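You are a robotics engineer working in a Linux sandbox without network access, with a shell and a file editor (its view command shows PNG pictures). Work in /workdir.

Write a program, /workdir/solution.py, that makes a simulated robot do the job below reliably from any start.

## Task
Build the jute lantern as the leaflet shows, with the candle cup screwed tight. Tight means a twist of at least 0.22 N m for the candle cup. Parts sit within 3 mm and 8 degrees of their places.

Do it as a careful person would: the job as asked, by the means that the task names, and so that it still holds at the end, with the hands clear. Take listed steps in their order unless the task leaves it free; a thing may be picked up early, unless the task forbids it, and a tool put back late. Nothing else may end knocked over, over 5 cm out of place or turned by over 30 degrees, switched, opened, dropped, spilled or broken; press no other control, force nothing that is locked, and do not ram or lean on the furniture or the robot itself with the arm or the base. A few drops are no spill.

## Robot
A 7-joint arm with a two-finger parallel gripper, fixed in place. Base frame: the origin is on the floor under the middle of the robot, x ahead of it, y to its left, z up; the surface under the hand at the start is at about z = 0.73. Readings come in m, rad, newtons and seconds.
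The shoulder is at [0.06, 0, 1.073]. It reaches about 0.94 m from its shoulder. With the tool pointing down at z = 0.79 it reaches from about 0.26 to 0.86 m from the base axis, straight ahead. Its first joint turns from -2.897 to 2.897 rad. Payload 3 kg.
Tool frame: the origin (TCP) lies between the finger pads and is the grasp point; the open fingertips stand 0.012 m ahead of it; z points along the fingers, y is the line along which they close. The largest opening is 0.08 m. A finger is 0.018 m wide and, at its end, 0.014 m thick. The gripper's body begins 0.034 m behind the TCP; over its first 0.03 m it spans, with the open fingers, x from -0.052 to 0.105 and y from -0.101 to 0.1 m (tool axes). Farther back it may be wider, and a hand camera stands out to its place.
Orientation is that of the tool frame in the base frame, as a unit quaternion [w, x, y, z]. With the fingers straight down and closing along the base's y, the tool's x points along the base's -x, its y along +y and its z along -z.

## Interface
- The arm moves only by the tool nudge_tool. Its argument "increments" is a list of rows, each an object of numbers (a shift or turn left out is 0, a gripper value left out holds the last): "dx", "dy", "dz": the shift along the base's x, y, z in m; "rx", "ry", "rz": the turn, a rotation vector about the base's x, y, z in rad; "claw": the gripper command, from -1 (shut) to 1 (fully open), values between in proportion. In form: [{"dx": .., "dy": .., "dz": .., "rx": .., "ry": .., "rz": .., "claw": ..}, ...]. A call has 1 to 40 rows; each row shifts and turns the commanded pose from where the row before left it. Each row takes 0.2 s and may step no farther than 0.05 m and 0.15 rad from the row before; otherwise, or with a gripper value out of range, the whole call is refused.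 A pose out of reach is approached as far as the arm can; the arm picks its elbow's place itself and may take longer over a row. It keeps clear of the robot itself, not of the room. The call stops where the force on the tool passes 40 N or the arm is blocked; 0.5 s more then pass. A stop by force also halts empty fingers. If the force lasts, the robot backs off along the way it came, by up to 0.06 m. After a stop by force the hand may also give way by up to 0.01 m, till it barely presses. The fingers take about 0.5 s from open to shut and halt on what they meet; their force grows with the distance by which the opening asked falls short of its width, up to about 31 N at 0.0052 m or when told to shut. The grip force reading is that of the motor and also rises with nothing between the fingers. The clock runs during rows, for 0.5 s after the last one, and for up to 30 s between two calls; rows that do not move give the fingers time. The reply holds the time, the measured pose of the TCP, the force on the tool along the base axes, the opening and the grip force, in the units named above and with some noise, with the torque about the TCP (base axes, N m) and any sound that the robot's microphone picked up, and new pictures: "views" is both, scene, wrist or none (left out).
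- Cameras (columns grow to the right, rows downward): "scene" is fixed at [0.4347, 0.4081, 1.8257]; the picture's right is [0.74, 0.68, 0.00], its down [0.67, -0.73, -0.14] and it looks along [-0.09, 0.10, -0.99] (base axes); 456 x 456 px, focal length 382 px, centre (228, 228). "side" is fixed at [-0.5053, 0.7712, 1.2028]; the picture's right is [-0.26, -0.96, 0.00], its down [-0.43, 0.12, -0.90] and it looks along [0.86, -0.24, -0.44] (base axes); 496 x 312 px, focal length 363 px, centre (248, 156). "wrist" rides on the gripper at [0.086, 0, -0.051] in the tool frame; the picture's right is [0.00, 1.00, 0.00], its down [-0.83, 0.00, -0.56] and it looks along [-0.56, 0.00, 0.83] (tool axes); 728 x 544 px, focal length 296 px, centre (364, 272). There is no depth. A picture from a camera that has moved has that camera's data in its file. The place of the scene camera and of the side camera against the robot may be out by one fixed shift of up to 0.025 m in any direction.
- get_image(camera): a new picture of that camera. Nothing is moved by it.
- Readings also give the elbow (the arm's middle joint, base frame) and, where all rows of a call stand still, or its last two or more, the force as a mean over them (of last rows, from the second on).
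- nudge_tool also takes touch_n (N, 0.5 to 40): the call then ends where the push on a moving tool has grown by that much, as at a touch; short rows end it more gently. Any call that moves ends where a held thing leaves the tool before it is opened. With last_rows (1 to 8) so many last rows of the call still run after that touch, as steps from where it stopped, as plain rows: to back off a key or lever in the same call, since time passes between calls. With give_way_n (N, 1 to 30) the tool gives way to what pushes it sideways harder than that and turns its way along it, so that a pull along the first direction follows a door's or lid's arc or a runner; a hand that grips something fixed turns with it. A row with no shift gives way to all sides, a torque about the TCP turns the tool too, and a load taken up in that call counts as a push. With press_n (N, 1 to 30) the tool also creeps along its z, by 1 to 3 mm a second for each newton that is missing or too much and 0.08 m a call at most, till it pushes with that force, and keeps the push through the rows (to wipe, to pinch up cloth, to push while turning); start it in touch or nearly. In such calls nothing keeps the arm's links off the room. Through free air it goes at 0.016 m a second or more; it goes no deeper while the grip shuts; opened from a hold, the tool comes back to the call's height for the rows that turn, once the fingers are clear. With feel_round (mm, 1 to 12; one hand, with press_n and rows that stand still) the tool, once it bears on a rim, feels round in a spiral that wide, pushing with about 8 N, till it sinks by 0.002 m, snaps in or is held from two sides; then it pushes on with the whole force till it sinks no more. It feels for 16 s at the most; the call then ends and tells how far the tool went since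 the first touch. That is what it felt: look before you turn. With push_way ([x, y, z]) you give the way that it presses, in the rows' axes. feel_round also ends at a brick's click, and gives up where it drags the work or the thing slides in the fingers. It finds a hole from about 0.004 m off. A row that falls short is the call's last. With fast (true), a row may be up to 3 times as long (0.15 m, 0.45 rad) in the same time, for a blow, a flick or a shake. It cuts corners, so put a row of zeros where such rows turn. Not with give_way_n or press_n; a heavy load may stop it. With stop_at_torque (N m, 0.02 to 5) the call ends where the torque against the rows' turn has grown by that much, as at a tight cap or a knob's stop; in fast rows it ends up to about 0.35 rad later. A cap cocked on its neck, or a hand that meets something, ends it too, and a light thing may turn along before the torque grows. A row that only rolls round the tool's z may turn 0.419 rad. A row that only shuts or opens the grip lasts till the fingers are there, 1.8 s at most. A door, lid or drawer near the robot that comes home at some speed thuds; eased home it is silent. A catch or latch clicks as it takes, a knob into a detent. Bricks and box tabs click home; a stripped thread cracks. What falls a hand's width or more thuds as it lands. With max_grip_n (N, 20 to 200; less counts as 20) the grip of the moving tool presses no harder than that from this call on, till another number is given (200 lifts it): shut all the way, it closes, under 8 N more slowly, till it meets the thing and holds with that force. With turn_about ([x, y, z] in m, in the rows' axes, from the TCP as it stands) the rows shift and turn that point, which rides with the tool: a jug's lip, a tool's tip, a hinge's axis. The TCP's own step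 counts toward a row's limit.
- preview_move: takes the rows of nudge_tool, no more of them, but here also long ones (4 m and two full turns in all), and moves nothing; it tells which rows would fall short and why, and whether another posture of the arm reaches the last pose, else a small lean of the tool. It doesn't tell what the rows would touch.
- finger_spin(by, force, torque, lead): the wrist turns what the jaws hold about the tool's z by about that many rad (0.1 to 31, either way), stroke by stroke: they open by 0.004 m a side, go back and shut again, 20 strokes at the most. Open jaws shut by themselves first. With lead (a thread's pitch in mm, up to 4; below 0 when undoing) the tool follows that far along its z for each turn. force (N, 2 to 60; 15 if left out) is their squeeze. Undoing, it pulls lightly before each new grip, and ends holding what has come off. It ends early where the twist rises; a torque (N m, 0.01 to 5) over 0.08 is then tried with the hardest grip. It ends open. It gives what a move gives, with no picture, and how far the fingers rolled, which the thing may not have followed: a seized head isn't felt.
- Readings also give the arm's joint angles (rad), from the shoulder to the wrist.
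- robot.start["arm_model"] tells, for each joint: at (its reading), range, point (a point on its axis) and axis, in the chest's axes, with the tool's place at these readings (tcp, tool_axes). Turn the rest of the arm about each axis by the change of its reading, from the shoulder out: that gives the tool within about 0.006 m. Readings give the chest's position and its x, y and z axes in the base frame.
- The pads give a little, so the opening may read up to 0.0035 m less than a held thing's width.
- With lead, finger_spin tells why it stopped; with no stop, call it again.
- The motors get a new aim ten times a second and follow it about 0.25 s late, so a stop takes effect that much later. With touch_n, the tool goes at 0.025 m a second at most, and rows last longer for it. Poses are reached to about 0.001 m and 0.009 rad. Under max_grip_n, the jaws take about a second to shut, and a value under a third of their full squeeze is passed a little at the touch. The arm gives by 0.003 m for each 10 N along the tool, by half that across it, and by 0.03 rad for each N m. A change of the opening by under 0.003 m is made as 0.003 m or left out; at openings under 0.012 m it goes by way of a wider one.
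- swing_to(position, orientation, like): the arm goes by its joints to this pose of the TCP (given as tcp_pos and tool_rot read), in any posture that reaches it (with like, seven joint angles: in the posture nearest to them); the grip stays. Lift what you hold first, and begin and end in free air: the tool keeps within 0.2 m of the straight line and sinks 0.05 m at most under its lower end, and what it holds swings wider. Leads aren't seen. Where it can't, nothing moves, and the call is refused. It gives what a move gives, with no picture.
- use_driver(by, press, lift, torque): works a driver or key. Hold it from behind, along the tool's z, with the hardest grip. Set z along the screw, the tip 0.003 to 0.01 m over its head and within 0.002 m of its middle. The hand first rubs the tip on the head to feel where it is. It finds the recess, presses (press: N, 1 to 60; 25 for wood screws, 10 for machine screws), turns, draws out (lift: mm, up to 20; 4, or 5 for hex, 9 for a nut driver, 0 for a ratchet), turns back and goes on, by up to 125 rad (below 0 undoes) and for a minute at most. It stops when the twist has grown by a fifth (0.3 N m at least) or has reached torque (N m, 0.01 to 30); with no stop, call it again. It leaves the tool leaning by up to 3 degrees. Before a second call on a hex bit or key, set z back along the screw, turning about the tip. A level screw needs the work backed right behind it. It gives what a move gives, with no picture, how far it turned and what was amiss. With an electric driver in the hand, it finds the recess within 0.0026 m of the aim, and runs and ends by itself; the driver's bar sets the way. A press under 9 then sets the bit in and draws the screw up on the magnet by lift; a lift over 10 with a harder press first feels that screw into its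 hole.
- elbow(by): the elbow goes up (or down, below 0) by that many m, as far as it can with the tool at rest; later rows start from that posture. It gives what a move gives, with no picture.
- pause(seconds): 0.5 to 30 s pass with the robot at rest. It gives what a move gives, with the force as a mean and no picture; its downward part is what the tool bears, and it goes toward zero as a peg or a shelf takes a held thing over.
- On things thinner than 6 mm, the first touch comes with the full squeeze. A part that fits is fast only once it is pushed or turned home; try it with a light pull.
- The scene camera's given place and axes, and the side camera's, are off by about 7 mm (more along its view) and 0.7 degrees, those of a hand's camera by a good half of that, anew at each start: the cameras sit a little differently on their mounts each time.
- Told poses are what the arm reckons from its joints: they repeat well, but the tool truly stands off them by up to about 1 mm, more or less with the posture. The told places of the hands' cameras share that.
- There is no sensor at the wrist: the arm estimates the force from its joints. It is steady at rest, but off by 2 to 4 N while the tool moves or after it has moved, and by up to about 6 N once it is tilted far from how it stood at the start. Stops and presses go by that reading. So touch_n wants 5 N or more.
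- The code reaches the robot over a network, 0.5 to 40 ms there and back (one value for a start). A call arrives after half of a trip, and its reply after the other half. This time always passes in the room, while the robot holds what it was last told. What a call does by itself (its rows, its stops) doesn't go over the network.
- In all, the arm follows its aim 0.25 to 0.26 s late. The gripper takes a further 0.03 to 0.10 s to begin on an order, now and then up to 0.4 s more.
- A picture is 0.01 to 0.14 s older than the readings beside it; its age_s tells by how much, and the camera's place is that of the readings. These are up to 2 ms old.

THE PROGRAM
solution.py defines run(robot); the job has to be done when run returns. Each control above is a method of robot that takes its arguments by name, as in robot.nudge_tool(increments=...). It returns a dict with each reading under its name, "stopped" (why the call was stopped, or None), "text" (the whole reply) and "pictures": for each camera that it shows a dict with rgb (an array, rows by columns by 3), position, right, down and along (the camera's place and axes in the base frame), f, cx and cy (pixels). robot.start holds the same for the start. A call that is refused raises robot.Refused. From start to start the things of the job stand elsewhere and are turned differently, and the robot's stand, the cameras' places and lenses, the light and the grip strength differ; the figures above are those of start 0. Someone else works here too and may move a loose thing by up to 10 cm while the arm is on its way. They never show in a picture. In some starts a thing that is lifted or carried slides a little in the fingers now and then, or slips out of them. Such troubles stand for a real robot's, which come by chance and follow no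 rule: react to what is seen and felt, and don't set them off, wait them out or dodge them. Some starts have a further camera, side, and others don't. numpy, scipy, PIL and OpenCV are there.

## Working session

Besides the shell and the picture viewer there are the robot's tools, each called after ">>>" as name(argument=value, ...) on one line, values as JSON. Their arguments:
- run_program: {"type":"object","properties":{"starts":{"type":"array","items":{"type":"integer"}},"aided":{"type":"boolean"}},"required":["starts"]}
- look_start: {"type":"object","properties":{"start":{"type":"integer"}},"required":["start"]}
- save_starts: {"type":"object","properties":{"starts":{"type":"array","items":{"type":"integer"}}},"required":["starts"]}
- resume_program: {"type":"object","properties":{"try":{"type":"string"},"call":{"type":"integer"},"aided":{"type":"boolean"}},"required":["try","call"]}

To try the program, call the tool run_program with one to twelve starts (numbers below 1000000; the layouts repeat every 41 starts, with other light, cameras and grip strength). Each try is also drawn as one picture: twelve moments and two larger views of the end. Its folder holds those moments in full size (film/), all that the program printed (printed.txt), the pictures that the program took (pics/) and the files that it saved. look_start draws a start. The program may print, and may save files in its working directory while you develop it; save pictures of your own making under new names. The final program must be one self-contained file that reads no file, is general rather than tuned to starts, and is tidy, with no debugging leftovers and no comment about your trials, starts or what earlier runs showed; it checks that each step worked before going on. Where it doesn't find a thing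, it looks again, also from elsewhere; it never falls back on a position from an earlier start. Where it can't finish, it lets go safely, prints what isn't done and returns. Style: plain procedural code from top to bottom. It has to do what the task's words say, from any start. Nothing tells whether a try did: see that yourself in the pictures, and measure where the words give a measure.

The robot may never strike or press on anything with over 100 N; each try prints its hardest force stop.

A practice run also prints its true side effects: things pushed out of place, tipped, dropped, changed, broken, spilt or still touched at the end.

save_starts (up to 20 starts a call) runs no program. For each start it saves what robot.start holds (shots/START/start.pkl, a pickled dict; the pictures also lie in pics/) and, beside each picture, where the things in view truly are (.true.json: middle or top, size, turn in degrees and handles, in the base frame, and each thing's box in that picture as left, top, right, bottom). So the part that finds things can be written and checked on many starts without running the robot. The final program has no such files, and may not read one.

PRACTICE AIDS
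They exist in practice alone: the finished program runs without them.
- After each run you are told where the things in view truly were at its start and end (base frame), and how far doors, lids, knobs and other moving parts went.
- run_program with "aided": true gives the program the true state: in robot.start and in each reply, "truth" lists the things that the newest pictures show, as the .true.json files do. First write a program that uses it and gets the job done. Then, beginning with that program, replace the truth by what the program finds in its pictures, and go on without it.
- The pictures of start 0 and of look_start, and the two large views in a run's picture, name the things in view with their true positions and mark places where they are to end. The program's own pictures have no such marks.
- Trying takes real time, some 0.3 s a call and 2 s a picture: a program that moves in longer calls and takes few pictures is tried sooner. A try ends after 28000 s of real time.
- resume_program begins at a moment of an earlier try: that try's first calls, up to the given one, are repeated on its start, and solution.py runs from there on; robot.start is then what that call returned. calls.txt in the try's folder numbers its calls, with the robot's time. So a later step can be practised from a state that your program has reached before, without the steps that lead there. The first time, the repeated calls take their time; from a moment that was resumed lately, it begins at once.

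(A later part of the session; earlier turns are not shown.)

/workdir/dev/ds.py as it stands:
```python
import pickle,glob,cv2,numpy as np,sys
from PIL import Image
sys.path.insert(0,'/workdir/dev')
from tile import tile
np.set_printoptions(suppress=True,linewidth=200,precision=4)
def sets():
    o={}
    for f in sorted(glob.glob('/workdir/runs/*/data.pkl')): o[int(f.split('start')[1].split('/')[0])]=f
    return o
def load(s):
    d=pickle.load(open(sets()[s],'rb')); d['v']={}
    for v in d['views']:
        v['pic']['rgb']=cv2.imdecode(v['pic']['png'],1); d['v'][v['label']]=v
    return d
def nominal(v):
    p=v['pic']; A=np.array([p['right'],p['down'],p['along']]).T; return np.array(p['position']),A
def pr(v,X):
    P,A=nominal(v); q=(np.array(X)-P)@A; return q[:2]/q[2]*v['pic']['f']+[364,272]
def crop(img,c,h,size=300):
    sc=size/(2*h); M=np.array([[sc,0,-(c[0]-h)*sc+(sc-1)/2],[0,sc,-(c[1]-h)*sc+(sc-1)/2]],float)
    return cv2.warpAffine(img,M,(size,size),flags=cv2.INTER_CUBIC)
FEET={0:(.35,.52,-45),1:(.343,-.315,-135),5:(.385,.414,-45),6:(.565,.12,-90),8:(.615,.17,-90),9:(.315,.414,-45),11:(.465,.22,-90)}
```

```bash
cd /workdir && cat src/50_survey.py src/60_pick.py
```

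```text
def look_down(w, point, turn_by, height=0.37):
    """A picture from high over the point, with the hand turned by about this much against the arm."""
    poses = []
    for yaw in side_of(point) + turn_by + np.array([0.0, 0.5, -0.5, 1.0]):
        axes = hand(yaw, -0.35)
        poses.append(frame(point * [1, 1, 0] + UP * (TABLE + height) - 0.03 * heading(yaw) - axes @ w.mount[:3, 3], axes))
    pose = next((pose for pose in poses if strain(pose) < 1), poses[0])
    travel(w, lifted_clear(w, pose, 0.08), 0.08)
    return snap(w)


def below(view):
    return view.camera[:3, 3] * [1, 1, 0] + UP * BOARD


def find_foot(w):
    """Looks for the round foot with its orange rod, first in the middle of the scene camera's view."""
    scene = w.robot.start["pictures"]["scene"]
    eye, along = np.array(scene["position"]), np.array(scene["along"])
    middle = eye + along * (TABLE - eye[2]) / along[2]
    for aside, turn_by in ((0, 0.0), (0, 1.6), (0.2, 0.8), (-0.2, 0.8), (0, 2.8)):
        view = look_down(w, middle + aside * heading(side_of(middle) + np.pi / 2), turn_by, 0.42)
        found = []
        for pose in scan(view, FOOT, below(view) + UP * (TABLE - BOARD), 0.3, 12):
            pose, edges = fit([view], FOOT.form, pose, [0.004, 0.004, 0.005, 0, 0, 0], (4, 3, 2, 2))
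            hue = hue_of(view, apply(pose, FOOT.paint))
            rod = hue_of(view, apply(pose, np.linspace(UP * 0.04, UP * 0.13, 20))) - hue
            if np.linalg.norm(rod - [0.14, 0.18]) < 0.13 and np.linalg.norm(hue - [0.17, 0.25]) < 0.25:
                found.append((edges, pose, hue))
        if found:
            _, pose, w.hue = max(found, key=lambda entry: entry[0])
            w.foot = at_height(pose, TABLE)
            return view
    raise Trouble("the lantern's foot is nowhere to be seen")


def find_lantern_again(w):
    """Finds the half-built lantern from above, in case it has been moved."""
    kind, seat = (FLOOR, w.built[len(RINGS)].pose) if len(w.built) > len(RINGS) else (FOOT, np.eye(4))
    known = w.foot @ seat
    for turn_by in (0.8, 2.4):
        view = without(look_down(w, w.foot[:3, 3], turn_by), built(w)[len(RINGS) + 1:])
        pose, edges = max((fit([view], kind.form, guess, [0.003, 0.003, 0.001, 0, 0, 0.05], (2, 1.5, 1))
                           for guess in [known] + scan(view, kind, known[:3, 3], 0.12, 10)), key=lambda entry: entry[1])
        if edges > 0.28:
            twist = wrap(yaw_of(pose[:3, :3]) - yaw_of(known[:3, :3]), kind.period) if kind.period else 0.0
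            w.foot = upright(pose[:3, 3] * [1, 1, 0] + UP * TABLE, yaw_of(w.foot[:3, :3]) + twist)
            return


def get_bearings(w, kind):
    """Finds the foot, the camera's exact seat and the leaflet."""
    views = [find_foot(w)]
    centre, side = w.foot[:3, 3], side_of(w.foot[:3, 3])
    for aside, turn_by in ((0.18, 0.0), (-0.18, 0.6)):
        views.append(look_down(w, centre + aside * heading(side + np.pi / 2), turn_by))
    for turn_by, back, rise in ((-1, 0.05, 0.06), (0, 0, 0.04), (1, 0.05, 0.06), (1.9, 0, 0.04), (2.8, 0.05, 0.06)):
        pose = frame(centre + UP * (STUD + rise) + back * heading(side + turn_by), hand(side + turn_by))
        travel(w, lifted_clear(w, pose, 0.08), 0.08)
        views.append(snap(w))
    points = calibrate(w, views, centre + UP * 0.02)
    w.foot, edges = fit(views[3:], kind.form, w.foot, [0.01, 0.01, 0.0005, 0, 0, 0], (12, 8, 5, 3, 2, 1.5, 1))
    if edges < 0.15:
        raise Trouble("the foot is not where it seemed to be")
    w.foot, _ = fit(views[3:], kind.form, w.foot, [0.003, 0.003, 0.0005, 0, 0, 0], (5, 3, 2, 1.5, 1, 1), [0.002] * 3 + [0.004] * 3)
    w.mount = np.linalg.inv(views[3].tool) @ views[3].camera
    find_leaflet(w, points)


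def find_leaflet(w, points):
    """Fits the leaflet's slope to the points that stand high behind the foot; it also tells how the table runs."""
    w.depth = heading(side_of(w.foot[:3, 3]))
    points = points[(points[:, 2] > TABLE + 0.04) & (points[:, 2] < TABLE + 0.3) & ((points - w.foot[:3, 3]) @ w.depth > 0.1)]
    best, dice = points[:0], np.random.default_rng(0)
    for _ in range(400 * (len(points) > 30)):
        a, b, c = dice.choice(points, 3)
        normal = unit(np.cross(b - a, c - a))
        flat = points[np.abs((points - a) @ normal) < 0.004]
        if 0.25 < abs(normal[2]) < 0.8 and len(flat) > len(best):
            best = flat
    if len(best) > 25:
        normal = np.linalg.svd(best - best.mean(0), full_matrices=False)[2][2]
        w.depth = unit(-normal * [1, 1, 0] * np.sign(normal[2]))
        along = np.cross(UP, w.depth)
        rise = np.cross(along, normal) / np.cross(along, normal)[2]
        low, high = np.percentile((best - best.mean(0)) @ along, [1, 99])
        w.leaflet = np.array([best.mean(0) + along * u + rise * (z - best[:, 2].mean())
                              for u in np.arange(low - 0.07, high + 0.07, 0.012) for z in np.arange(TABLE, 1.0, 0.01)])


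SURE = 0.33


def judge(w, views, kind, pose):
    """Fits a part to all the pictures that show it, and scores the find."""
    rim = apply(pose, kind.form.edges[::4, 0])
    views = [view for view in views if np.hypot(*(below(view) - pose[:3, 3])[:2]) < 0.3
             and in_sight(view, project(view, rim)).mean() > 0.8]
    if not views:
        return thing(kind, pose, 0.0)
    score, pose = rate(w, views, kind, pose)
    return thing(kind, pose, score * 0.7 ** (len(views) < 2) * (pose[2, 3] > TABLE - 0.004))


def trust(w, item):
    """A find's score, lowered for each time that a closer look has not borne it out."""
    return item.score * 0.4 ** sum(other.kind is item.kind and overlap(item, other) for other in w.mistaken)


def overlap(first, second):
    """Whether two things would have to stand in each other's place."""
    spots = [apply(item.pose, item.kind.paint[::3] if item.kind is PANEL else [[0, 0, 0]]) for item in (first, second)]
    room = sum(0.008 if item.kind is PANEL else item.kind.radius for item in (first, second))
    return np.linalg.norm(spots[0][:, None, :2] - spots[1][:, :2], axis=2).min() < room - 0.004


def askew(view, kind, pose, rises):
    """Poses that look much like this one in the picture: leaning to all sides, and higher or lower."""
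    top = apply(pose, UP * kind.face)
    sight = view.camera[:3, 3] - top
    leans = [np.zeros(3)] + [0.2 * heading(k * np.pi / 3) for k in range(6)]
    return [frame(top + sight * rise / sight[2], pose[:3, :3] @ turn(lean)) @ frame(-UP * kind.face)
            for rise in rises for lean in leans]


def rummage(w, views, kind, least, places=None):
    """A slow search for a part that may lean or rest on something, on the boards or near the given places.

    Gives a list that holds the likeliest find, if that has the least score.
    """
    def unbuilt(pose):
        return not any(item.kind is kind and np.linalg.norm(item.pose[:3, 3] - pose[:3, 3]) < 0.02 for item in built(w))

    leads = [(score, view, pose) for view in views for place in places or [below(view)]
             for score, pose in spot(w, view, kind, place, 0.05 if places else 0.25, 20) if unbuilt(pose)]
    found = [judge(w, views, kind, guess) for _, view, pose in sorted(leads, key=lambda lead: -lead[0])[:8]
             for guess in askew(view, kind, pose, (-0.008, 0, 0.008, 0.016))]
    return sorted((item for item in found if item.score > least and unbuilt(item.pose)), key=lambda item: -trust(w, item))[:1]


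def sort_out(w, views):
    """The loose parts that these pictures show. The plainest kinds come first and are masked for the others."""
    items = rummage(w, views, FALLEN, 0.42) if PARTS[len(w.built)] is PANEL else []
    for kind in (FLOOR, ROOF, CUP, RED, YELLOW, CANDLE, WHITE, BROWN, PANEL, DISC):
        count = sum(other is kind for other in PARTS[len(w.built):])
        bare = [without(view, items) for view in views if count]
        poses = [pose for view in bare for score, pose in spot(w, view, kind, below(view), 0.25, 7 + 3 * count)
                 if score > 0.15]
        for item in sorted((judge(w, bare, kind, pose) for pose in poses), key=lambda item: -trust(w, item)):
            free = not any(overlap(item, other) for other in [thing(FOOT, w.foot)] + items)
            if count and free and item.score > 0.15 and item.pose[2, 3] < BOARD + 0.012:
                items.append(thing(kind, item.pose, trust(w, item)))
                count -= 1
    return items


def survey(w, wanted):
    """Gives a loose part of this kind. Until it is sure of one, it looks over both boards, then farther round."""
    def sure():
        return [item for kind in [wanted] + [FALLEN] * (wanted is PANEL) for item in w.loose
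                if item.kind is kind and item.score > SURE]

    along, views = np.cross(UP, w.depth), []
    for stops in (((-0.38, 0, 0.8), (-0.25, 0, 2.4), (0.25, 0, 0.8), (0.38, 0, 2.4)),
                  ((0.3, 0.08, 2.9), (0.3, -0.1, 0), (0, -0.1, 1.6), (-0.3, -0.1, 0), (-0.3, 0.08, 2.9)),
                  ((-0.55, 0, 1.6), (0, 0.08, 2.9), (0.55, 0, 1.6))):
        if not sure():
            for aside, back, turn_by in stops:
                view = look_down(w, w.foot[:3, 3] + aside * along + back * w.depth, turn_by)
                views.append(without(view, built(w)))
            w.loose = sort_out(w, views)
    if sure():
        return sure()[0]
    w.loose = [item for item in w.loose if item.kind is not wanted]
    for item in rummage(w, [without(view, [item for item in w.loose if item.score > SURE]) for view in views], wanted, 0.15):
        return item
    raise Trouble(f"no {wanted.name} is to be seen")


# ---------------------------------------------------------------- taking a part

RAISING = (0.0, -0.7, 0.025)


def grasp(kind, yaw, pitch, along):
    """The tool's pose in a part's frame when it holds the part, this far along x from its middle."""
    axes = hand(yaw, pitch)
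    return frame([along, 0, kind.grip - 0.008 + 0.009 * abs(np.sin(pitch))] - 0.008 * axes[:, 2], axes)


def grasps(kind):
    """The ways to hold a part, as yaw, pitch and place along it."""
    if kind is LAID:
        return [RAISING]
    flat = kind is PANEL or kind is FALLEN
    yaws = np.arange(0, 6.28, np.pi if flat else np.pi / 4 if kind is FLOOR else np.pi / 12)
    return [(yaw, pitch, along) for along in ((0, 0.025, -0.025) if flat else (0,))
            for pitch in (0, -0.2, 0.2, -0.35, 0.35, -0.5, 0.5, -0.65) for yaw in yaws]


def crowding(tool, opening, points):
    """How badly the hand lacks room; above 1 it is out of the question."""
    lowest = min(apply(tool, corners(*box))[:, 2].min() for box in BODY)
    room = min(clearance(tool, opening, points), lowest - BOARD)
    return 30 * max(0, 0.01 - room) + 130 * max(0, 0.003 - room)


def plan_grip(w, item):
    """The best way to hold a part, upright if there is room and reach: the tool's pose in its frame, and the opening."""
    kind, best = item.kind, (9, None, None)
    points = obstacles(w, item.pose[:3, 3], but=item)
    for yaw, pitch, along in grasps(kind):
        hold = grasp(kind, yaw, pitch, along)
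        for spare in (0.008,) if kind is FLOOR else (0.016, 0.008):
            opening = min(0.08, kind.width + spare)
            cost = strain(item.pose @ hold) + 0.6 * abs(pitch) + 0.5 * max(pitch, 0) - 5 * spare
            cost += 0.15 * bool(pitch) + 0.4 * (kind is PANEL and along != 0)
            if cost < best[0]:
                cost += crowding(item.pose @ hold, opening, points)
                best = min(best, (cost, hold, opening), key=lambda entry: entry[0])
    if best[0] > 1.9:
        raise Trouble(f"the hand has no room to take the {kind.name}")
    return best[1:]


def facing(w, axes, point, distance, slant):
    """The tool's pose from which the camera sees the point at this distance, slant off the fingers' direction."""
    return frame(point - axes @ (w.mount[:3, 3] + distance * np.array([-np.sin(slant), 0, np.cos(slant)])), axes)


def top_first(view, pose):
    """A lying panel's pose, turned so that x runs to its top, where the winding leaves a dark gap."""
    strip = np.array([[x, y, 0.006] for x in (0.0275, 0.0285, 0.0295) for y in np.linspace(-0.022, 0.022, 20)])
    return min(pose, pose @ upright([0, 0, 0], np.pi), key=lambda pose: sample(view.rgb, project(view, apply(pose, strip))).mean())


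def levelled(kind, pose):
    return upright(apply(pose, UP * kind.face) - UP * kind.face, yaw_of(pose[:3, :3]))


def examine(w, item):
    """Measures a part from close by, and the pegs round it. Ends just over it; gives the grip and its opening."""
    kind, item.score = item.kind, 0.0
    hold, opening = plan_grip(w, item)
    pose = facing(w, (item.pose @ hold)[:3, :3], apply(item.pose, UP * kind.face), 0.09 + 1.3 * kind.radius, 0.25)
    travel(w, lifted_clear(w, pose, 0.08), 0.08)
    first = snap(w)
    found = spot(w, first, kind, item.pose[:3, 3], 0.02, 3) + [rate(w, [first], kind, item.pose, (6, 4, 2, 1.5, 1))]
    score, pose = max(found, key=lambda entry: entry[0])
    if score < 0.12:
        raise Trouble(f"the {kind.name} is not where it was seen")
    item.pose = top_first(first, pose) if kind is FALLEN or kind is LAID else pose
    bare = without(first, w.loose)
    pegs = spot(w, bare, PEG, at_height(item.pose, BOARD)[:3, 3], kind.radius + 0.04, 8)
    w.fixed += [thing(PEG, pose) for score, pose in pegs if score > 0.3]
    hold, opening = plan_grip(w, item)
    travel(w, lifted_clear(w, shifted(item.pose @ hold, UP * (kind.height - kind.grip + 0.035)), opening), opening)
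    slack = [0.003, 0.003, 0.003, 0.05, 0.05, 0.05 * bool(kind.period)]
    views = [first, snap(w)]
    guesses = [levelled(kind, item.pose)] + ([item.pose] if kind is PANEL else askew(first, kind, item.pose, [0]))
    fits = [fit(views, kind.form, guess, slack, (6, 4, 3, 2, 1.5, 1, 1)) for guess in guesses]
    item.pose, item.score = max(fits, key=lambda entry: entry[1] + 0.1 * (entry is fits[0]))
    if item.score < 0.3:
        raise Trouble(f"the {kind.name} does not look right from close by")
    if np.linalg.norm(lean_of(item.pose[:3, 2])) < 0.04:
        item.pose = levelled(kind, item.pose)
    return hold, opening


def close_on(w, kind, opening):
    for squeeze in kind.squeezes:
        if -0.0015 < kind.width - grip(w, kind.width - squeeze) < kind.give and w.reply["finger_force"] > 3:
            return
        grip(w, opening)
    raise Trouble(f"the fingers did not close on the {kind.name}")


def straddle(w, item, hold, opening):
    """Lowers the open fingers round the part; if they touch something, again a little to either side."""
    kind, up = item.kind, item.pose[:3, 2]
    for aside in 0, 0.0015, -0.0015:
        goal = item.pose @ hold @ frame([0, aside, 0])
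        go(w, shifted(goal, up * (kind.height - kind.grip + 0.02)), step=0.01)
        if feel(w, shifted(goal, up * 0.005), 0.003) and feel(w, goal) or w.tool[2, 3] < goal[2, 3] + 0.0025:
            return
    w.fixed += [thing(PEG, frame(apply(w.tool, [0, side * (opening / 2 + 0.007), 0.012]) - UP * PEG.height))
                for side in (-1, 1)]
    raise Trouble(f"the fingers touched something beside the {kind.name}")


def take(w, item):
    """Grips a loose part and lifts it off its place."""
    kind = item.kind
    try:
        hold, opening = examine(w, item)
        straddle(w, item, hold, opening)
        before = np.linalg.inv(w.tool) @ item.pose
        close_on(w, kind, opening)
    except Trouble:
        if item.score < 0.5:
            w.mistaken.append(item)
        raise
    w.loose = [other for other in w.loose if other is not item]
    w.taken.append(item)
    before[1, 3] -= apply(before, UP * (kind.grip - 0.005))[1]
    w.held = SimpleNamespace(kind=kind, pose=before, width=w.width, home=item.pose)
    seen, w.held.edges = in_fingers(snap(w), kind, before)
    w.held.pose = sideways_from(seen, kind, before)
    w.held.bias = np.linalg.inv(seen) @ w.held.pose
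    go(w, shifted(w.tool, UP * 0.025), step=0.005)


def in_fingers(view, kind, guess):
    """Fits the held part from this guess: its pose in the tool's frame, and the share of its edges found."""
    form = kind.form
    if kind is PANEL:  # seen edge on, and standing out in front of the fingers
        form, view = EDGE_ON, SimpleNamespace(**{**vars(view), "free": np.ones_like(view.free)})
    slack = [0.001, 0.001, 0.001, 0.02, 0.02, 0.03 * bool(kind.period)]
    pose, edges = fit([view], form, view.tool @ guess, slack, (5, 3, 2, 1.5, 1, 1))
    return np.linalg.inv(view.tool) @ pose, edges


def sideways_from(seen, kind, known):
    """The known pose, with what one picture tells well taken from the seen one: the shift and turns sideways."""
    axes = turn(turn_of(seen[:3, :3] @ known[:3, :3].T) * [kind is PANEL, 0, 1]) @ known[:3, :3]
    top = apply(known, UP * kind.face) * [1, 0, 1] + apply(seen, UP * kind.face) * [0, 1, 0]
    return frame(top - axes[:, 2] * kind.face, axes)


def check_grip(w, view):
    """Measures how the part sits in the fingers, and searches for it there if it has slid."""
    held, kind = w.held, w.held.kind
    last = held.pose @ np.linalg.inv(held.bias)
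    seen, edges = in_fingers(view, kind, last)
    if edges < 0.85 * held.edges:
        for down in np.arange(0, 0.013, 0.0025):
            for ahead, tilt in ((0, 0), (0.003, 0), (-0.003, 0), (0, 0.1), (0, -0.1)):
                other, more = in_fingers(view, kind, frame([ahead, 0, down], turn([0, tilt, 0])) @ last)
                if more > edges + 0.08:
                    seen, edges = other, more
    if edges < 0.5 * held.edges:
        raise Trouble(f"the {kind.name} sits badly in the fingers")
    seen = seen @ held.bias
    top = apply(held.pose, UP * kind.face)
    slide = np.cross(apply(seen, UP * kind.face) - top, unit(top - w.mount[:3, 3]))[1]
    tilt = turn_of(seen[:3, :3] @ held.pose[:3, :3].T)[1]
    held.pose = seen if abs(slide) > 0.0008 or abs(tilt) > 0.03 else sideways_from(seen, kind, held.pose)


def let_go(w):
    """Opens the fingers and draws the hand off upwards."""
    kind, w.held = w.held.kind, None
    grip(w, kind.width + 0.007)
    go(w, shifted(w.tool, UP * (kind.height - kind.grip + 0.03)), step=0.01)


def spiral(count, spacing):
    """Level shifts that cover a spot evenly, from its middle outwards."""
    return [heading(2.4 * k) * spacing * 0.56 * np.sqrt(k + 1) * (k > 0) for k in range(count)]


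def insert(w, goal, mouth, depth, tries):
    """Lowers the tool to the goal; where the part catches, it rises a little and tries the next of these changes.

    The narrow way begins mouth over the goal; the part is in when it is less than depth over the goal.
    """
    for change in tries:
        aim = frame(goal[:3, 3] + change[:3, 3], change[:3, :3] @ goal[:3, :3])
        move(w, at_height(aim, max(w.tool[2, 3] + 0.002, goal[2, 3] + mouth + 0.002)), 0.002)
        if feel(w, aim, 0.0012) or w.tool[2, 3] < goal[2, 3] + depth:
            return
    raise Trouble(f"the {w.held.kind.name} does not go in")


def carry_over(w, poses, *next_holds):
    """Carries the held part over the pose that best suits the hand, now and for the next holds.

    Gives that pose and the tool's pose for it.
    """
    def cost(pose):
        points = obstacles(w, pose[:3, 3])
        return sum(strain(pose @ hold) + abs(stretch(pose @ hold) - 0.5) + crowding(pose @ hold, 0.08, points)
                   for hold in holds)

    holds = [np.linalg.inv(w.held.pose), *next_holds]
    pose = min(poses, key=cost)
    travel(w, shifted(pose @ holds[0], UP * 0.03))
    return pose, pose @ holds[0]


def set_down(w, poses, *next_holds):
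    pose, goal = carry_over(w, poses, *next_holds)
    feel(w, shifted(goal, -UP * 0.003))
    let_go(w)
    return pose


def homes(w, kind):
    """The places on the boards from which parts of this kind have been taken."""
    return [upright(item.pose[:3, 3] * [1, 1, 0] + UP * BOARD, yaw_of(item.pose[:3, :3]))
            for item in w.taken if item.kind is kind and item.pose[2, 3] < BOARD + 0.004]


def stand_up(w, item):
    """Lays a fallen panel where the floor stood, grips it there at a slant, and swings it into an empty rack."""
    take(w, item)
    take(w, thing(LAID, set_down(w, turns(homes(w, FLOOR)[0][:3, 3], 24), grasp(LAID, *RAISING))))
    on_end = frame([0, 0.0035, 0.045], turn([0, 0, np.pi / 2]) @ turn([0, -np.pi / 2, 0]))
    pose, goal = carry_over(w, [rack @ way @ on_end for rack in homes(w, PANEL) for way in turns([0, 0, 0], 2)])
    tries = [frame(pose[:3, 2] * 0.001 * shift) for shift in sorted(range(-6, 7), key=abs)]
    insert(w, shifted(goal, -UP * 0.002), 0.014, 0.006, tries)
    w.held = None
    grip(w, 0.08)
    go(w, w.tool @ frame([0, 0, -0.05]), step=0.01)
    return thing(PANEL, pose @ np.linalg.inv(on_end))


def pick(w, kind):
    item = survey(w, kind)
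    take(w, stand_up(w, item) if item.kind is FALLEN else item)
```

```bash
cd /workdir && cat build.sh dev/debug.py dev/env.py dev/sum.py dev/inject.py; ls dev runs | head -150
```

```text
#!/bin/bash
# build.sh            dev build
# build.sh final      clean build
# build.sh RUN CALL [experiment.py]   dev build that resumes
cd /workdir
if [ "$1" = final ]; then cat src/*.py > solution.py; exit; fi
cat src/*.py dev/debug.py > solution.py
if [ -n "$2" ]; then python - "$1" "$2" >> solution.py <<'P'
import pickle,sys,base64,zlib
d=pickle.load(open(sys.argv[1]+'/dev.pkl','rb')); c=int(sys.argv[2])
s=d['states'].get(c) or [v for v in d['views'] if v['call']==c][0]['state']
print('RESUME=(%d,%r)'%(c,base64.b64encode(zlib.compress(s)).decode()))
P
fi
if [ -n "$3" ]; then cat $3 >> solution.py; fi


# ================================================================ development hooks
import pickle, base64, time, zlib, traceback
np.set_printoptions(suppress=True, linewidth=200, precision=4)
D = SimpleNamespace(calls=0, torques=[], views=[], log=open('log.txt', 'w'), truth={}, fits=[], t0=time.time())
KINDS = {k.name: k for k in (FOOT, BROWN, RED, YELLOW, WHITE, DISC, FLOOR, CUP, CANDLE, PANEL, ROOF, PEG, FALLEN, LAID)}
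def mm(v): return np.round(np.array(v) * 1000, 1).tolist()
def log(*a):
    print(f'[{D.calls} v{len(D.views)}]', *a, file=D.log); D.log.flush()
class P(pickle.Pickler):
    def persistent_id(s, o):
        if isinstance(o, SimpleNamespace) and hasattr(o, 'paint') and KINDS.get(o.name) is o: return o.name
class U(pickle.Unpickler):
    def persistent_load(s, n): return KINDS[n]
def dumps(o):
    import io; b = io.BytesIO(); P(b).dump(o); return b.getvalue()
def loads(b):
    import io; return U(io.BytesIO(b)).load()
def state(w): return dumps({k: v for k, v in vars(w).items() if k not in ('robot', 'reply')})
class Counting:
    def __init__(s, r): s.r = r; s.start = r.start; s.Refused = r.Refused
    def __getattr__(s, n):
        f = getattr(s.r, n)
        def g(**k):
            D.calls += 1; r = f(**k)
            if 'ft_torque' in r: D.torques.append(r['ft_torque'][2])
            if r.get('heard'): log('HEARD', r['heard'])
            if n != 'nudge_tool' and 'tcp_pos' in r: log(n, k if n != 'swing_to' else '', r['stopped'], r['tcp_pos'], r.get('fingers rolled'), np.round(r['joint angles'], 2))
            elif r['stopped'] and 'stop_at_torque' not in k: log('  stop', r['stopped'][:60] if 'changed by' not in r['stopped'] else '', r['tcp_pos'], r['force'], r['grip_width'])
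            if r.get('truth') and r.get('pictures'): D.truth = r['truth']['things'] if isinstance(r['truth'], dict) else r['truth']
            return r
        return g
_snap = snap
def snap(w):
    v = _snap(w)
    D.views.append(dict(jpg=cv2.imencode('.png', v.rgb.astype(np.uint8))[1], tool=v.tool, camera=v.camera, f=v.f, centre=v.centre,
                        free=cv2.imencode('.png', v.free)[1], width=w.width, by=traceback.extract_stack()[-2].name, state=state(w), truth=D.truth, call=D.calls))
    return v
_fit = fit
def fit(*a, **k):
    r = _fit(*a, **k); D.fits.append(r); return r
_like = likeness
def likeness(*a):
    D.like = _like(*a); return D.like
def near(name, p):
    T = [t for t in D.truth if name.split()[-1] in t['name']]
    if not T: return None
    t = min(T, key=lambda t: np.linalg.norm(np.array(t['centre']) - p))
    return t
def err(kind, pose):
    c = apply(pose, UP * kind.height / 2); t = near(kind.name, c)
    if not t: return ''
    return 'err %s yaw %.1f' % (mm(c - t['centre']), np.degrees(wrap(yaw_of(pose[:3, :3]) - np.radians(t['yaw']), kind.period or 1e-9)))
def hook(name, after=None, before=None):
    f = globals()[name]
    def g(w, *a, **k):
        b = before(w, *a) if before else None
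        try: r = f(w, *a, **k)
        except Trouble as e:
            log('TROUBLE in', name, e, 'last fit', round(D.fits[-1][1], 2) if D.fits else ''); raise
        if after and after(w, r, b, *a): log(name, after(w, r, b, *a))
        return r
    globals()[name] = g
E_ = lambda n=1: 'e=%.2f' % max(f[1] for f in D.fits[-n:])
hook('get_bearings', lambda w, r, b, k: f"{E_()} foot {mm(w.foot[:3,3])} mount {mm((np.linalg.inv(w.told_mount)@w.mount)[:3,3])} depth {np.degrees(bearing(w.depth)):.1f} leaflet {len(w.leaflet)}")
hook('survey', lambda w, r, b, k: '' if b == D.calls else ' '.join(f"{i.kind.name.split()[0] if 'drum' in i.kind.name else i.kind.name.split()[-1]}{np.round(i.pose[:2,3]*1000).astype(int).tolist()}".replace(' ','')+'%d'%(100*i.score) for i in w.loose), lambda w, k: D.calls)
hook('examine', lambda w, r, b, i: f"{i.kind.name} e={i.score:.2f} at {mm(i.pose[:3,3])} lean {np.degrees(np.linalg.norm(lean_of(i.pose[:3,2]))):.1f} {err(i.kind,i.pose)} pitch {np.degrees(np.arccos(min(1,-r[0][2,2]))):.0f} open {r[1]:.3f} wrist {wrist_angle(w.tool):.1f} room {mm(clearance(i.pose@r[0],r[1],obstacles(w,i.pose[:3,3],but=i)))}")
hook('take', lambda w, r, b, k: f"{E_()} bias {mm(w.held.bias[:3,3])} width {mm(w.width)} f {w.reply['finger_force']} inhand {mm(w.held.pose[:3,3])} j {np.round(w.reply['joint angles'],1)}")
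def _cg(w, r, b, v):
    best = max(D.fits[b[1]:], key=lambda e: e[1]); s = np.linalg.inv(v.tool) @ best[0] @ w.held.bias; k = w.held.kind
    return f"e={best[1]:.2f} n={len(D.fits)-b[1]} slide {mm(apply(s,UP*k.face)-apply(b[0],UP*k.face))} twist {np.degrees(turn_of(s[:3,:3]@b[0][:3,:3].T)).round(1)} {err(k,v.tool@w.held.pose)}"
hook('check_grip', _cg, lambda w, v: (w.held.pose.copy(), len(D.fits)))
hook('locate', lambda w, r, b, v: '' if D.views[-1]['by'] == 'wring_cup' and D.views[-2]['by'] == 'wring_cup' else f"{E_(5 if len(w.built) > 7 else 1)} top {mm(apply(w.foot,UP*TENON))} moved {mm(apply(w.foot,UP*TENON)-apply(b,UP*TENON))} yaw {np.degrees(yaw_of(w.foot[:3,:3])):.1f} lean {np.degrees(lean_of(w.foot[:3,2])[:2]).round(2)}", lambda w, v: w.foot.copy())
hook('measure_tenon', lambda w, r, b: f"yaw {np.degrees(yaw_of(w.foot[:3,:3])):.1f} true {(near('foot',w.foot[:3,3]) or {}).get('yaw')}")
hook('insert', lambda w, r, b, g, *a: f"calls {D.calls-b} off {mm(w.tool[:3,3]-g[:3,3])} F {w.reply['force']}", lambda w, *a: D.calls)
hook('is_seated', lambda w, r, b, k, s, *a: f"{r} {k.name} views {len(D.views)-b} like {D.like:.2f} {E_()} off {mm(apply(D.fits[-1][0],UP*k.face)-apply(w.foot@s,UP*k.face))} {err(k,w.foot@s)} t={w.reply['t']:.0f} real={time.time()-D.t0:.0f}", lambda w, *a: len(D.views))
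hook('wring_cup', lambda w, r, b, s: f"{r} turned {np.degrees(b[0]-yaw_of(w.foot[:3,:3])):.1f} T {np.round(D.torques[b[1]:][-12:-1],2).tolist()} {[(t['name'][-4:],t['yaw']) for t in D.truth if t['name'][-4:] in (' cup','loor','foot')]} j {np.round(w.reply['joint angles'],1)}", lambda w, s: (s, len(D.torques)))
hook('find_lantern_again', lambda w, r, b: f'{mm(w.foot[:3,3])}')
hook('set_down', lambda w, r, b, *a: f"{mm(r[:3,3])} F {w.reply['force']} j {np.round(w.reply['joint angles'],1)}")
hook('rummage', lambda w, r, b, v, k, *a: f"{k.name} " + ' '.join('%.2f@%s lean %.0f' % (i.score, mm(i.pose[:3,3]), np.degrees(np.linalg.norm(lean_of(i.pose[:3,2])))) for i in sorted(r, key=lambda i: -i.score)[:1]) + ' .')
STATES = {}
def _step(f):
    def g(w, kind):
        STATES[D.calls] = state(w); log('=====', w.done, kind.name); return f(w, kind)
    return g
STEPS = [(v, k, _step(globals()[f.__name__])) for v, k, f in STEPS]
_run = run
def run(robot):
    robot = Counting(robot)
    try:
        if 'RESUME' in globals():
            D.calls = RESUME[0]; w = SimpleNamespace(**loads(zlib.decompress(base64.b64decode(RESUME[1]))), robot=robot); w.done = getattr(w, 'done', len(w.built) + 1 + (len(w.built) > 8)); take_reply(w, robot.start); w.taken = getattr(w, 'taken', []); w.spun = getattr(w, 'spun', 0.0)
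            globals().get('experiment', build)(w)
        else: _run(robot)
    except Exception: print(traceback.format_exc()[-100:]); log(traceback.format_exc()[-100:] if 'Trouble' in traceback.format_exc()[-150:] else traceback.format_exc()[-900:])
    finally: pickle.dump(dict(views=D.views, states=STATES), open('dev.pkl', 'wb'))
hook('grip', lambda w, r, b, o: f"to {mm(o)} width {mm(r)} f {w.reply['finger_force']} F {w.reply['force']}" if o < 0.002 and (r > 0.06 or r < 0.002) else '')
hook('stuck_on_lantern', lambda w, r, b, *a: f'{len(r)} .')
hook('follow', lambda w, r, b, p, *a: f"SHORT {mm(w.tool[:3,3]-p[-1][:3,3])} at {mm(w.tool[:3,3])} j {np.round(w.reply['joint angles'],2)} " if not w.reply['stopped'] and (r or np.linalg.norm(w.tool[:3,3]-p[-1][:3,3]) > 0.004) else '')
import glob,sys
sys.path.insert(0,'/workdir/dev')
from ds import *
for _f in sorted(glob.glob('/workdir/src/*.py')): exec(compile(open(_f).read(),_f,'exec'))
NOM=frame([0.0861,0,-0.0525],np.array([[0,1,0],[-0.8269,0,-0.5624],[-0.5624,0,0.8269]]).T)
_u,_,_vt=np.linalg.svd(NOM[:3,:3]); NOM[:3,:3]=_u@_vt
def mk(v,mount=NOM): return make_view(SimpleNamespace(tool=v['tool'],width=v['width'],mount=mount,told_mount=NOM),v['pic'])
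import os
MOUNTS=pickle.load(open('/workdir/dev/mounts.pkl','rb')) if os.path.exists('/workdir/dev/mounts.pkl') else {}
def kind(t):
    n=t['name']
    if 'drum' in n: return {58:'brown',52:'red',46:'yellow',40:'white'}[round(t['size'][0]*1000)] if round(t['size'][0]*1000) in(58,52,46,40) else 'drum?'
    for k in('disc','floor','cup','candle','panel','roof'):
        if k in n: return k
def partviews(kinds,starts=None):
    for s in starts or sorted(sets()):
        d=load(s)
        for k,t in enumerate(d['parts']):
            if kind(t) in kinds:
                V=[mk(d['v']['part%s%d'%(a,k)],MOUNTS[s]) for a in 'AB']
                if np.linalg.norm(V[1].tool[:2,3]-t['centre'][:2])<.005: yield s,t,V

def overlay(view,form,pose,size=400,h=None,c=None,show=True):
    pts,px,n,dark=outline(view,form,pose)
    if not len(px): return np.zeros((size,size,3),np.uint8)
    if c is None: c=(px.min(0)+px.max(0))/2
    if h is None: h=(px.max(0)-px.min(0)).max()/2*1.15+6
    img=view.rgb.copy(); img[view.free==0]*=0.75
    im=crop(np.clip(img*min(2.0,150/max(40,crop(img,c,h,20).mean())),0,255).astype(np.uint8),c,h,size); sc=size/(2*h)
    off,cl=nearest_edges(view,form,px,n,dark,1)
    for p,o,k in zip(px,off,cl):
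        q=(p-c+h)*sc+(sc-1)/2
        if show: cv2.circle(im,tuple((q*16).astype(int).tolist()),14,(0,255,0) if k>.3 and abs(o)<.7 else (255,0,0) if k>.3 else (0,100,255),-1,cv2.LINE_AA,4)
    return im

import io
KINDS = {k.name: k for k in (FOOT, BROWN, RED, YELLOW, WHITE, DISC, FLOOR, CUP, CANDLE, PANEL, ROOF, PEG, FALLEN, LAID)}
class U(pickle.Unpickler):
    def persistent_load(s, n): return KINDS[n]
def runviews(r):
    f='/workdir/runs/%s/dev.pkl'%r; out=[None]
    for d in pickle.load(open(f,'rb'))['views']:
        v=SimpleNamespace(**d); v.rgb=cv2.imdecode(d['jpg'],1).astype(np.float32); v.free=cv2.imdecode(d['free'],0)
        v.w=SimpleNamespace(**U(io.BytesIO(d['state'])).load()); v.camera=v.tool@v.w.mount; out.append(v)
    return out
def u8(a): return a.clip(0,255).astype(np.uint8)
def mm(v): return np.round(np.array(v) * 1000, 1).tolist()
import sys,glob,re
for d in sorted(glob.glob('/workdir/runs/%s*'%sys.argv[1])):
    L=open(d+'/log.txt').read().split('\n'); out=[]; step=''
    for l in L:
        if '=====' in l: step=l.split('=====')[1].split()[0]
        m=re.search(r'insert calls (\d+)',l)
        if m and int(m.group(1))>3: out.append('%s:%dhops'%(step,(int(m.group(1))-2)//2))
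        if 'TROUBLE' in l and not re.search('in (take|draw_tight)',l) or 'in take' in l and ('fingers' in l): out.append('%s:%s T(%s)'%(step,l.split(']')[0][1:],l.split('TROUBLE in ')[1][:60]))
        if 'HEARD' in l: out.append('%s:%s %s'%(step,l.split(']')[0][1:],l.split('HEARD')[1][:25]))
        if 'check_grip' in l and 'n=1 ' not in l and 'TROUBLE' not in l: out.append('%s:%s'%(step,l.split('check_grip')[1].replace('  ',' ')))
        if 'passed its limit' in l: out.append(step+':40N')
        if 'wring_cup True' in l: out.append(l.split('] ',1)[1].split(' [(')[0][15:])
        if 'SHORT' in l: out.append(step+':'+l[:70])
        if 'is_seated' in l and 'views 1' not in l: out.append(step+':'+l.split('is_seated')[1][:50])
        if 'Traceback' in l or 'Error' in l: out.append(l)
    print(d.split('/')[-1],'; '.join(out))

# ---- practice only: lets the held part go at a chosen row of the carry
D.drop = None
_getattr = Counting.__getattr__
def _inj(s, n):
    g = _getattr(s, n)
    if n != 'nudge_tool': return g
    def h(**k):
        if D.drop is not None and getattr(D, 'w', None) and D.w.held:
            rows = k['increments']
            if D.drop < len(rows):
                rows = [dict(r) for r in rows[:D.drop + 3]]; rows[D.drop]['claw'] = claw(min(0.08, D.w.held.width + 0.012)); k['increments'] = rows + [{}] * 2
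                log('INJECT', D.w.held.kind.name, 'row', D.drop, mm(D.w.tool[:3, 3])); D.drop = None; D.w.held.width = 1.0
            else: D.drop -= len(rows)
        return g(**k)
    return h
Counting.__getattr__ = _inj
def brief(t): return t and f"{t['name'][-6:]} {t['centre']} yaw {t['yaw']} tilt {t['tilt']} z {t['foot_top_z']}"
def shortcut(w):
    """bearings, floor, cup, candle without the drums"""
    global shows
    D.w = w
    see_through(w, FOOT, STEPS[0][2]); h = BASE
    for k in RINGS: w.built.append(thing(k, upright(UP * h))); h += k.height
    _s = shows; shows = lambda w, v, k, p: k is WHITE or _s(w, v, k, p)
    for w.done in (8, 9, 10, 11): see_through(w, *STEPS[w.done][1:])
    w.done = 12
dev:
collect.py
debug.py
ds.py
env.py
feet.pkl
geo.py
hues.pkl
inject.py
lean.txt
lib.py
lib2.py
mounts.pkl
sum.py
t_again.py
t_cal.py
t_col.py
t_f2.py
t_find.py
t_foot.py
t_g2.py
t_hue.py
t_hue2.py
t_leaf.py
t_lean.py
t_m.py
t_peg.py
t_room.py
t_rum.py
t_ten.py
t_turns.py
t_v.py
tile.py
vis.py
x.py
x_drop.py
x_drop2.py
x_res.py
zoom.py

runs:
002_start0
003_start0
004_start0
005_start0
006_start0
007_start0
008_start0
009_start0
010_start0
011_start0
012_start0
013_start0
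014_start0
015_start0
016_start0
017_start1
018_start1
019_start0
019_start10
019_start11
019_start12
019_start2
019_start3
019_start4
019_start5
019_start6
019_start7
019_start8
019_start9
020_start1
021_start1
022_start1
023_start1
024_start1
025_start1
026_start0
026_start2
026_start3
026_start7
027_start0
027_start3
027_start4
027_start5
028_start0
029_start0
030_start0
030_start10
030_start4
030_start6
030_start8
030_start9
031_start11
031_start12
031_start13
031_start14
031_start15
031_start16
031_start17
031_start18
032_start1
032_start12
032_start2
032_start3
032_start5
032_start7
033_start1
033_start12
033_start15
033_start2
033_start5
033_start8
034_start1
035_start5
036_start12
037_start12
038_start12
039_start12
040_start12
041_start12
042_start12
043_start41
043_start47
043_start52
043_start54
043_start58
043_start60
044_start60
045_start60
046_start60
047_start60
048_start60
049_start47
050_start47
051_start52
052_start52
053_start60
054_start42
054_start44
054_start49
054_start53
054_start56
054_start58
055_start49
056_start43
056_start45
056_start46
056_start48
056_start50
056_start51
```

```bash
cd /workdir && sed -n '/===== 14/,$p' runs/056_start46/log.txt | cut -c1-230
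```

```text
[485 v131] ===== 14 panel
[490 v133] examine panel e=0.53 at [633.6, 313.1, 738.1] lean 0.0 err [0.6, 0.1, 0.1] yaw 0.1 pitch 0 open 0.023 wrist 1.0 room 20.0
[496 v134] take e=0.68 bias [-0.5, 0.0, 0.3] width 4.9 f 42.1 inhand [0.1, 0.4, 75.1] j [ 0.2  0.7  0.3  1.8 -0.3  0.7 -1.6]
[497 v134]   stop stopped in row 5: the held thing left the tool; the commande [0.6332, 0.3128, 0.9524] [0.3, -1.4, 0.3] 0.0
[497 v134] TROUBLE in follow the panel slipped out of the fingers last fit 0.68
[502 v135] find_lantern_again [386.2, 413.5, 730.0]
[509 v138] is_seated False panel views 3 like 0.97 e=0.13 off [0.4, -0.5, -0.2] err [20.7, 57.3, -0.5] yaw 89.5 t=918 real=1825
[517 v142] rummage panel 0.45@[403.8, 418.7, 881.2] lean 12 .
[517 v142] stuck_on_lantern 1 .
[517 v142] ===== 14 panel
[523 v144] TROUBLE in examine the panel does not look right from close by last fit 0.25
[523 v144] TROUBLE in take the panel does not look right from close by last fit 0.25
[528 v145] find_lantern_again [386.2, 413.4, 730.0]
[535 v148] is_seated False panel views 3 like 0.08 e=0.11 off [0.4, -0.6, -0.2] err [20.6, 57.3, -0.5] yaw 89.5 t=960 real=1858
[543 v152] rummage panel 0.46@[404.7, 419.3, 881.6] lean 11 .
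[543 v152] stuck_on_lantern 1 .
[543 v152] ===== 14 panel
[545 v152] swing_to  None [0.3165, 0.4294, 1.1202] None [ 0.99 -0.18  0.04  2.14  0.01  1.17 -0.81]
[550 v154] examine panel e=0.34 at [421.9, 428.6, 877.7] lean 0.0 err [-3.1, -2.4, 5.7] yaw -1.0 pitch 0 open 0.023 wrist 0.4 room 3.200000047683716
[556 v155] take e=0.41 bias [-2.3, 0.0, -0.2] width 4.8 f 41.7 inhand [-0.6, 0.2, 75.2] j [ 0.9  0.1 -0.   2.1 -0.   0.9 -1.1]
[562 v157] check_grip e=0.37 n=1 slide [0.1, -0.1, 0.1] twist [-0.  -0.5  0.1] err [-0.4, 0.1, 6.9] yaw 0.2
[562 v157] locate e=0.78 top [386.5, 413.3, 885.8] moved [0.3, -0.1, -0.2] yaw 25.5 lean [-0.03  0.04]
[566 v157]   stop  [0.3675, 0.4523, 0.9533] [-0.7, -1.0, 3.4] 0.0048
[568 v157]   stop  [0.3676, 0.4519, 0.9534] [0.0, -0.5, 4.5] 0.0048
[570 v157]   stop  [0.3678, 0.4513, 0.9537] [0.8, -0.3, 1.4] 0.0048
[572 v157]   stop  [0.368, 0.4526, 0.9534] [-0.7, -1.4, 2.0] 0.0048
[574 v157]   stop  [0.3672, 0.4525, 0.9534] [0.3, -0.5, 4.3] 0.0048
[576 v157]   stop  [0.3687, 0.4517, 0.9534] [-0.7, -0.7, 4.1] 0.0048
[578 v157]   stop  [0.3673, 0.4528, 0.9531] [-0.6, -1.5, 2.8] 0.0048
[580 v157]   stop  [0.3673, 0.4521, 0.9531] [-1.3, -1.0, 3.6] 0.0048
[582 v157]   stop  [0.3686, 0.4517, 0.9541] [0.8, -0.8, 2.3] 0.0048
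[584 v157]   stop  [0.3669, 0.4523, 0.9539] [0.4, -2.0, 1.7] 0.0048
[586 v157]   stop  [0.3681, 0.4513, 0.9537] [-0.4, -1.4, 4.7] 0.0048
[588 v157]   stop  [0.3681, 0.4532, 0.9534] [-1.6, -4.2, 5.5] 0.0048
[590 v157]   stop  [0.3674, 0.4518, 0.9534] [0.2, -2.3, 5.0] 0.0048
[592 v157]   stop  [0.3685, 0.4519, 0.9541] [-0.2, -1.5, 2.8] 0.0048
[594 v157]   stop  [0.3678, 0.4529, 0.9534] [-0.9, -1.5, 4.6] 0.0048
[596 v157]   stop  [0.3669, 0.4518, 0.9534] [-0.9, -1.0, 4.6] 0.0048
[598 v157]   stop  [0.3686, 0.4526, 0.9546] [-0.4, -2.2, 1.8] 0.0048
[600 v157]   stop  [0.3665, 0.4523, 0.9535] [-1.3, -2.3, 4.2] 0.0048
[602 v157]   stop  [0.3688, 0.4513, 0.9538] [-1.1, -1.1, 4.2] 0.0048
[604 v157]   stop  [0.3675, 0.4535, 0.9537] [-0.6, -3.0, 3.7] 0.0048
[606 v157]   stop  [0.3672, 0.4508, 0.9532] [-0.1, -1.6, 4.3] 0.0048
[608 v157]   stop  [0.3684, 0.4516, 0.9538] [-1.2, -1.5, 4.0] 0.0048
[610 v157]   stop  [0.3665, 0.453, 0.9535] [0.3, -1.6, 3.4] 0.0048
[612 v157]   stop  [0.3681, 0.4505, 0.9537] [-1.1, -1.4, 4.1] 0.0048
[614 v157]   stop  [0.3684, 0.4539, 0.955] [-2.5, -3.8, 3.3] 0.0048
[614 v157] TROUBLE in insert the panel does not go in last fit 0.18
[619 v157]   stop  [0.4223, 0.4288, 0.9654] [0.3, -1.7, 4.3] 0.0048
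[621 v157] HEARD thud
[621 v157] set_down [421.9, 428.6, 877.7] F [1.1, -1.3, 1.0] j [ 0.8  0.1  0.1  2.1 -0.   0.9 -1.1]
[625 v158] find_lantern_again [385.9, 413.5, 730.0]
[625 v158] ===== 14 panel
[637 v162] rummage fallen panel 0.56@[497.4, 469.6, 729.7] lean 0 .
[637 v162] survey panel[497,470]55 roof[564,44]50 panel[729,212]46 panel[633,314]46
[642 v164] examine panel e=0.56 at [728.7, 210.9, 737.7] lean 0.0 err [0.7, -0.1, -0.3] yaw -0.0 pitch 0 open 0.023 wrist 1.2 room 20.0
[648 v165] take e=0.60 bias [-0.7, 0.0, -0.1] width 5.3 f 42.1 inhand [-0.1, 0.2, 74.9] j [ 0.2  0.8  0.1  1.6 -0.1  0.8 -2. ]
[654 v167] check_grip e=0.79 n=1 slide [0.6, 0.0, -0.2] twist [0.  0.3 0. ] err [0.6, 0.3, -0.3] yaw 0.1
[654 v167] locate e=0.82 top [386.2, 413.8, 885.5] moved [0.3, 0.2, -0.5] yaw 24.2 lean [-0.01  0.02]
[658 v167] insert calls 2 off [-0.3, 0.3, 2.1] F [-1.5, -1.5, 6.7]
[662 v168] is_seated True panel views 1 like 1.00 e=0.72 off [-0.3, -0.6, -0.2] err [0.6, 1.0, -1.0] yaw 0.2 t=1214 real=2635
[662 v168] ===== 15 panel
[667 v170] examine panel e=0.58 at [634.0, 313.7, 738.0] lean 0.0 err [1.0, -0.3, 0.0] yaw 0.1 pitch 0 open 0.023 wrist 1.0 room 20.0
[673 v171] take e=0.65 bias [0.6, -0.0, -0.3] width 5.3 f 41.8 inhand [-0.3, 0.3, 74.4] j [ 0.4  0.6  0.1  1.8 -0.1  0.7 -1.7]
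[679 v173] check_grip e=0.74 n=1 slide [-0.2, -0.0, 0.1] twist [ 0.  -0.1  0.3] err [0.5, 0.6, 0.1] yaw -0.4
[679 v173] locate e=0.73 top [386.1, 413.5, 885.1] moved [-0.2, -0.3, -0.3] yaw 24.2 lean [-0.01  0.03]
[683 v173] insert calls 2 off [-0.3, -0.0, 2.5] F [-0.5, -1.9, 7.1]
[687 v174] is_seated True panel views 1 like 1.00 e=0.58 off [-0.5, 0.0, 0.9] err [0.7, 0.3, -1.4] yaw 0.2 t=1256 real=2692
[687 v174] ===== 16 roof
[692 v176] examine roof e=0.56 at [564.0, 43.6, 738.0] lean 0.0 err [1.0, 0.6, -0.0] yaw -0.0 pitch 0 open 0.036 wrist 0.1 room 20.0
[698 v177] take e=0.47 bias [0.5, 0.2, -0.5] width 18.5 f 41.9 inhand [0.2, 0.1, 32.6] j [ 0.2  0.4 -0.1  2.4  0.1  0.4 -1. ]
[704 v179] check_grip e=0.58 n=1 slide [0.0, 0.1, -0.1] twist [-0.   0.3 -0.1] err [0.0, 0.6, 0.1] yaw 0.4
[704 v179] locate e=0.64 top [386.1, 413.7, 885.4] moved [-0.0, 0.2, 0.3] yaw 24.4 lean [-0.02  0.03]
[708 v179]   stop  [0.3862, 0.4139, 0.9854] [0.7, -0.5, 1.9] 0.0185
[708 v179] insert calls 2 off [0.0, 0.3, 2.9] F [0.7, -0.5, 1.9]
[712 v180] is_seated True roof views 1 like 1.00 e=0.67 off [0.1, 0.2, 0.1] err [0.1, 0.7, 0.9] yaw 0.4 t=1294 real=2731
```

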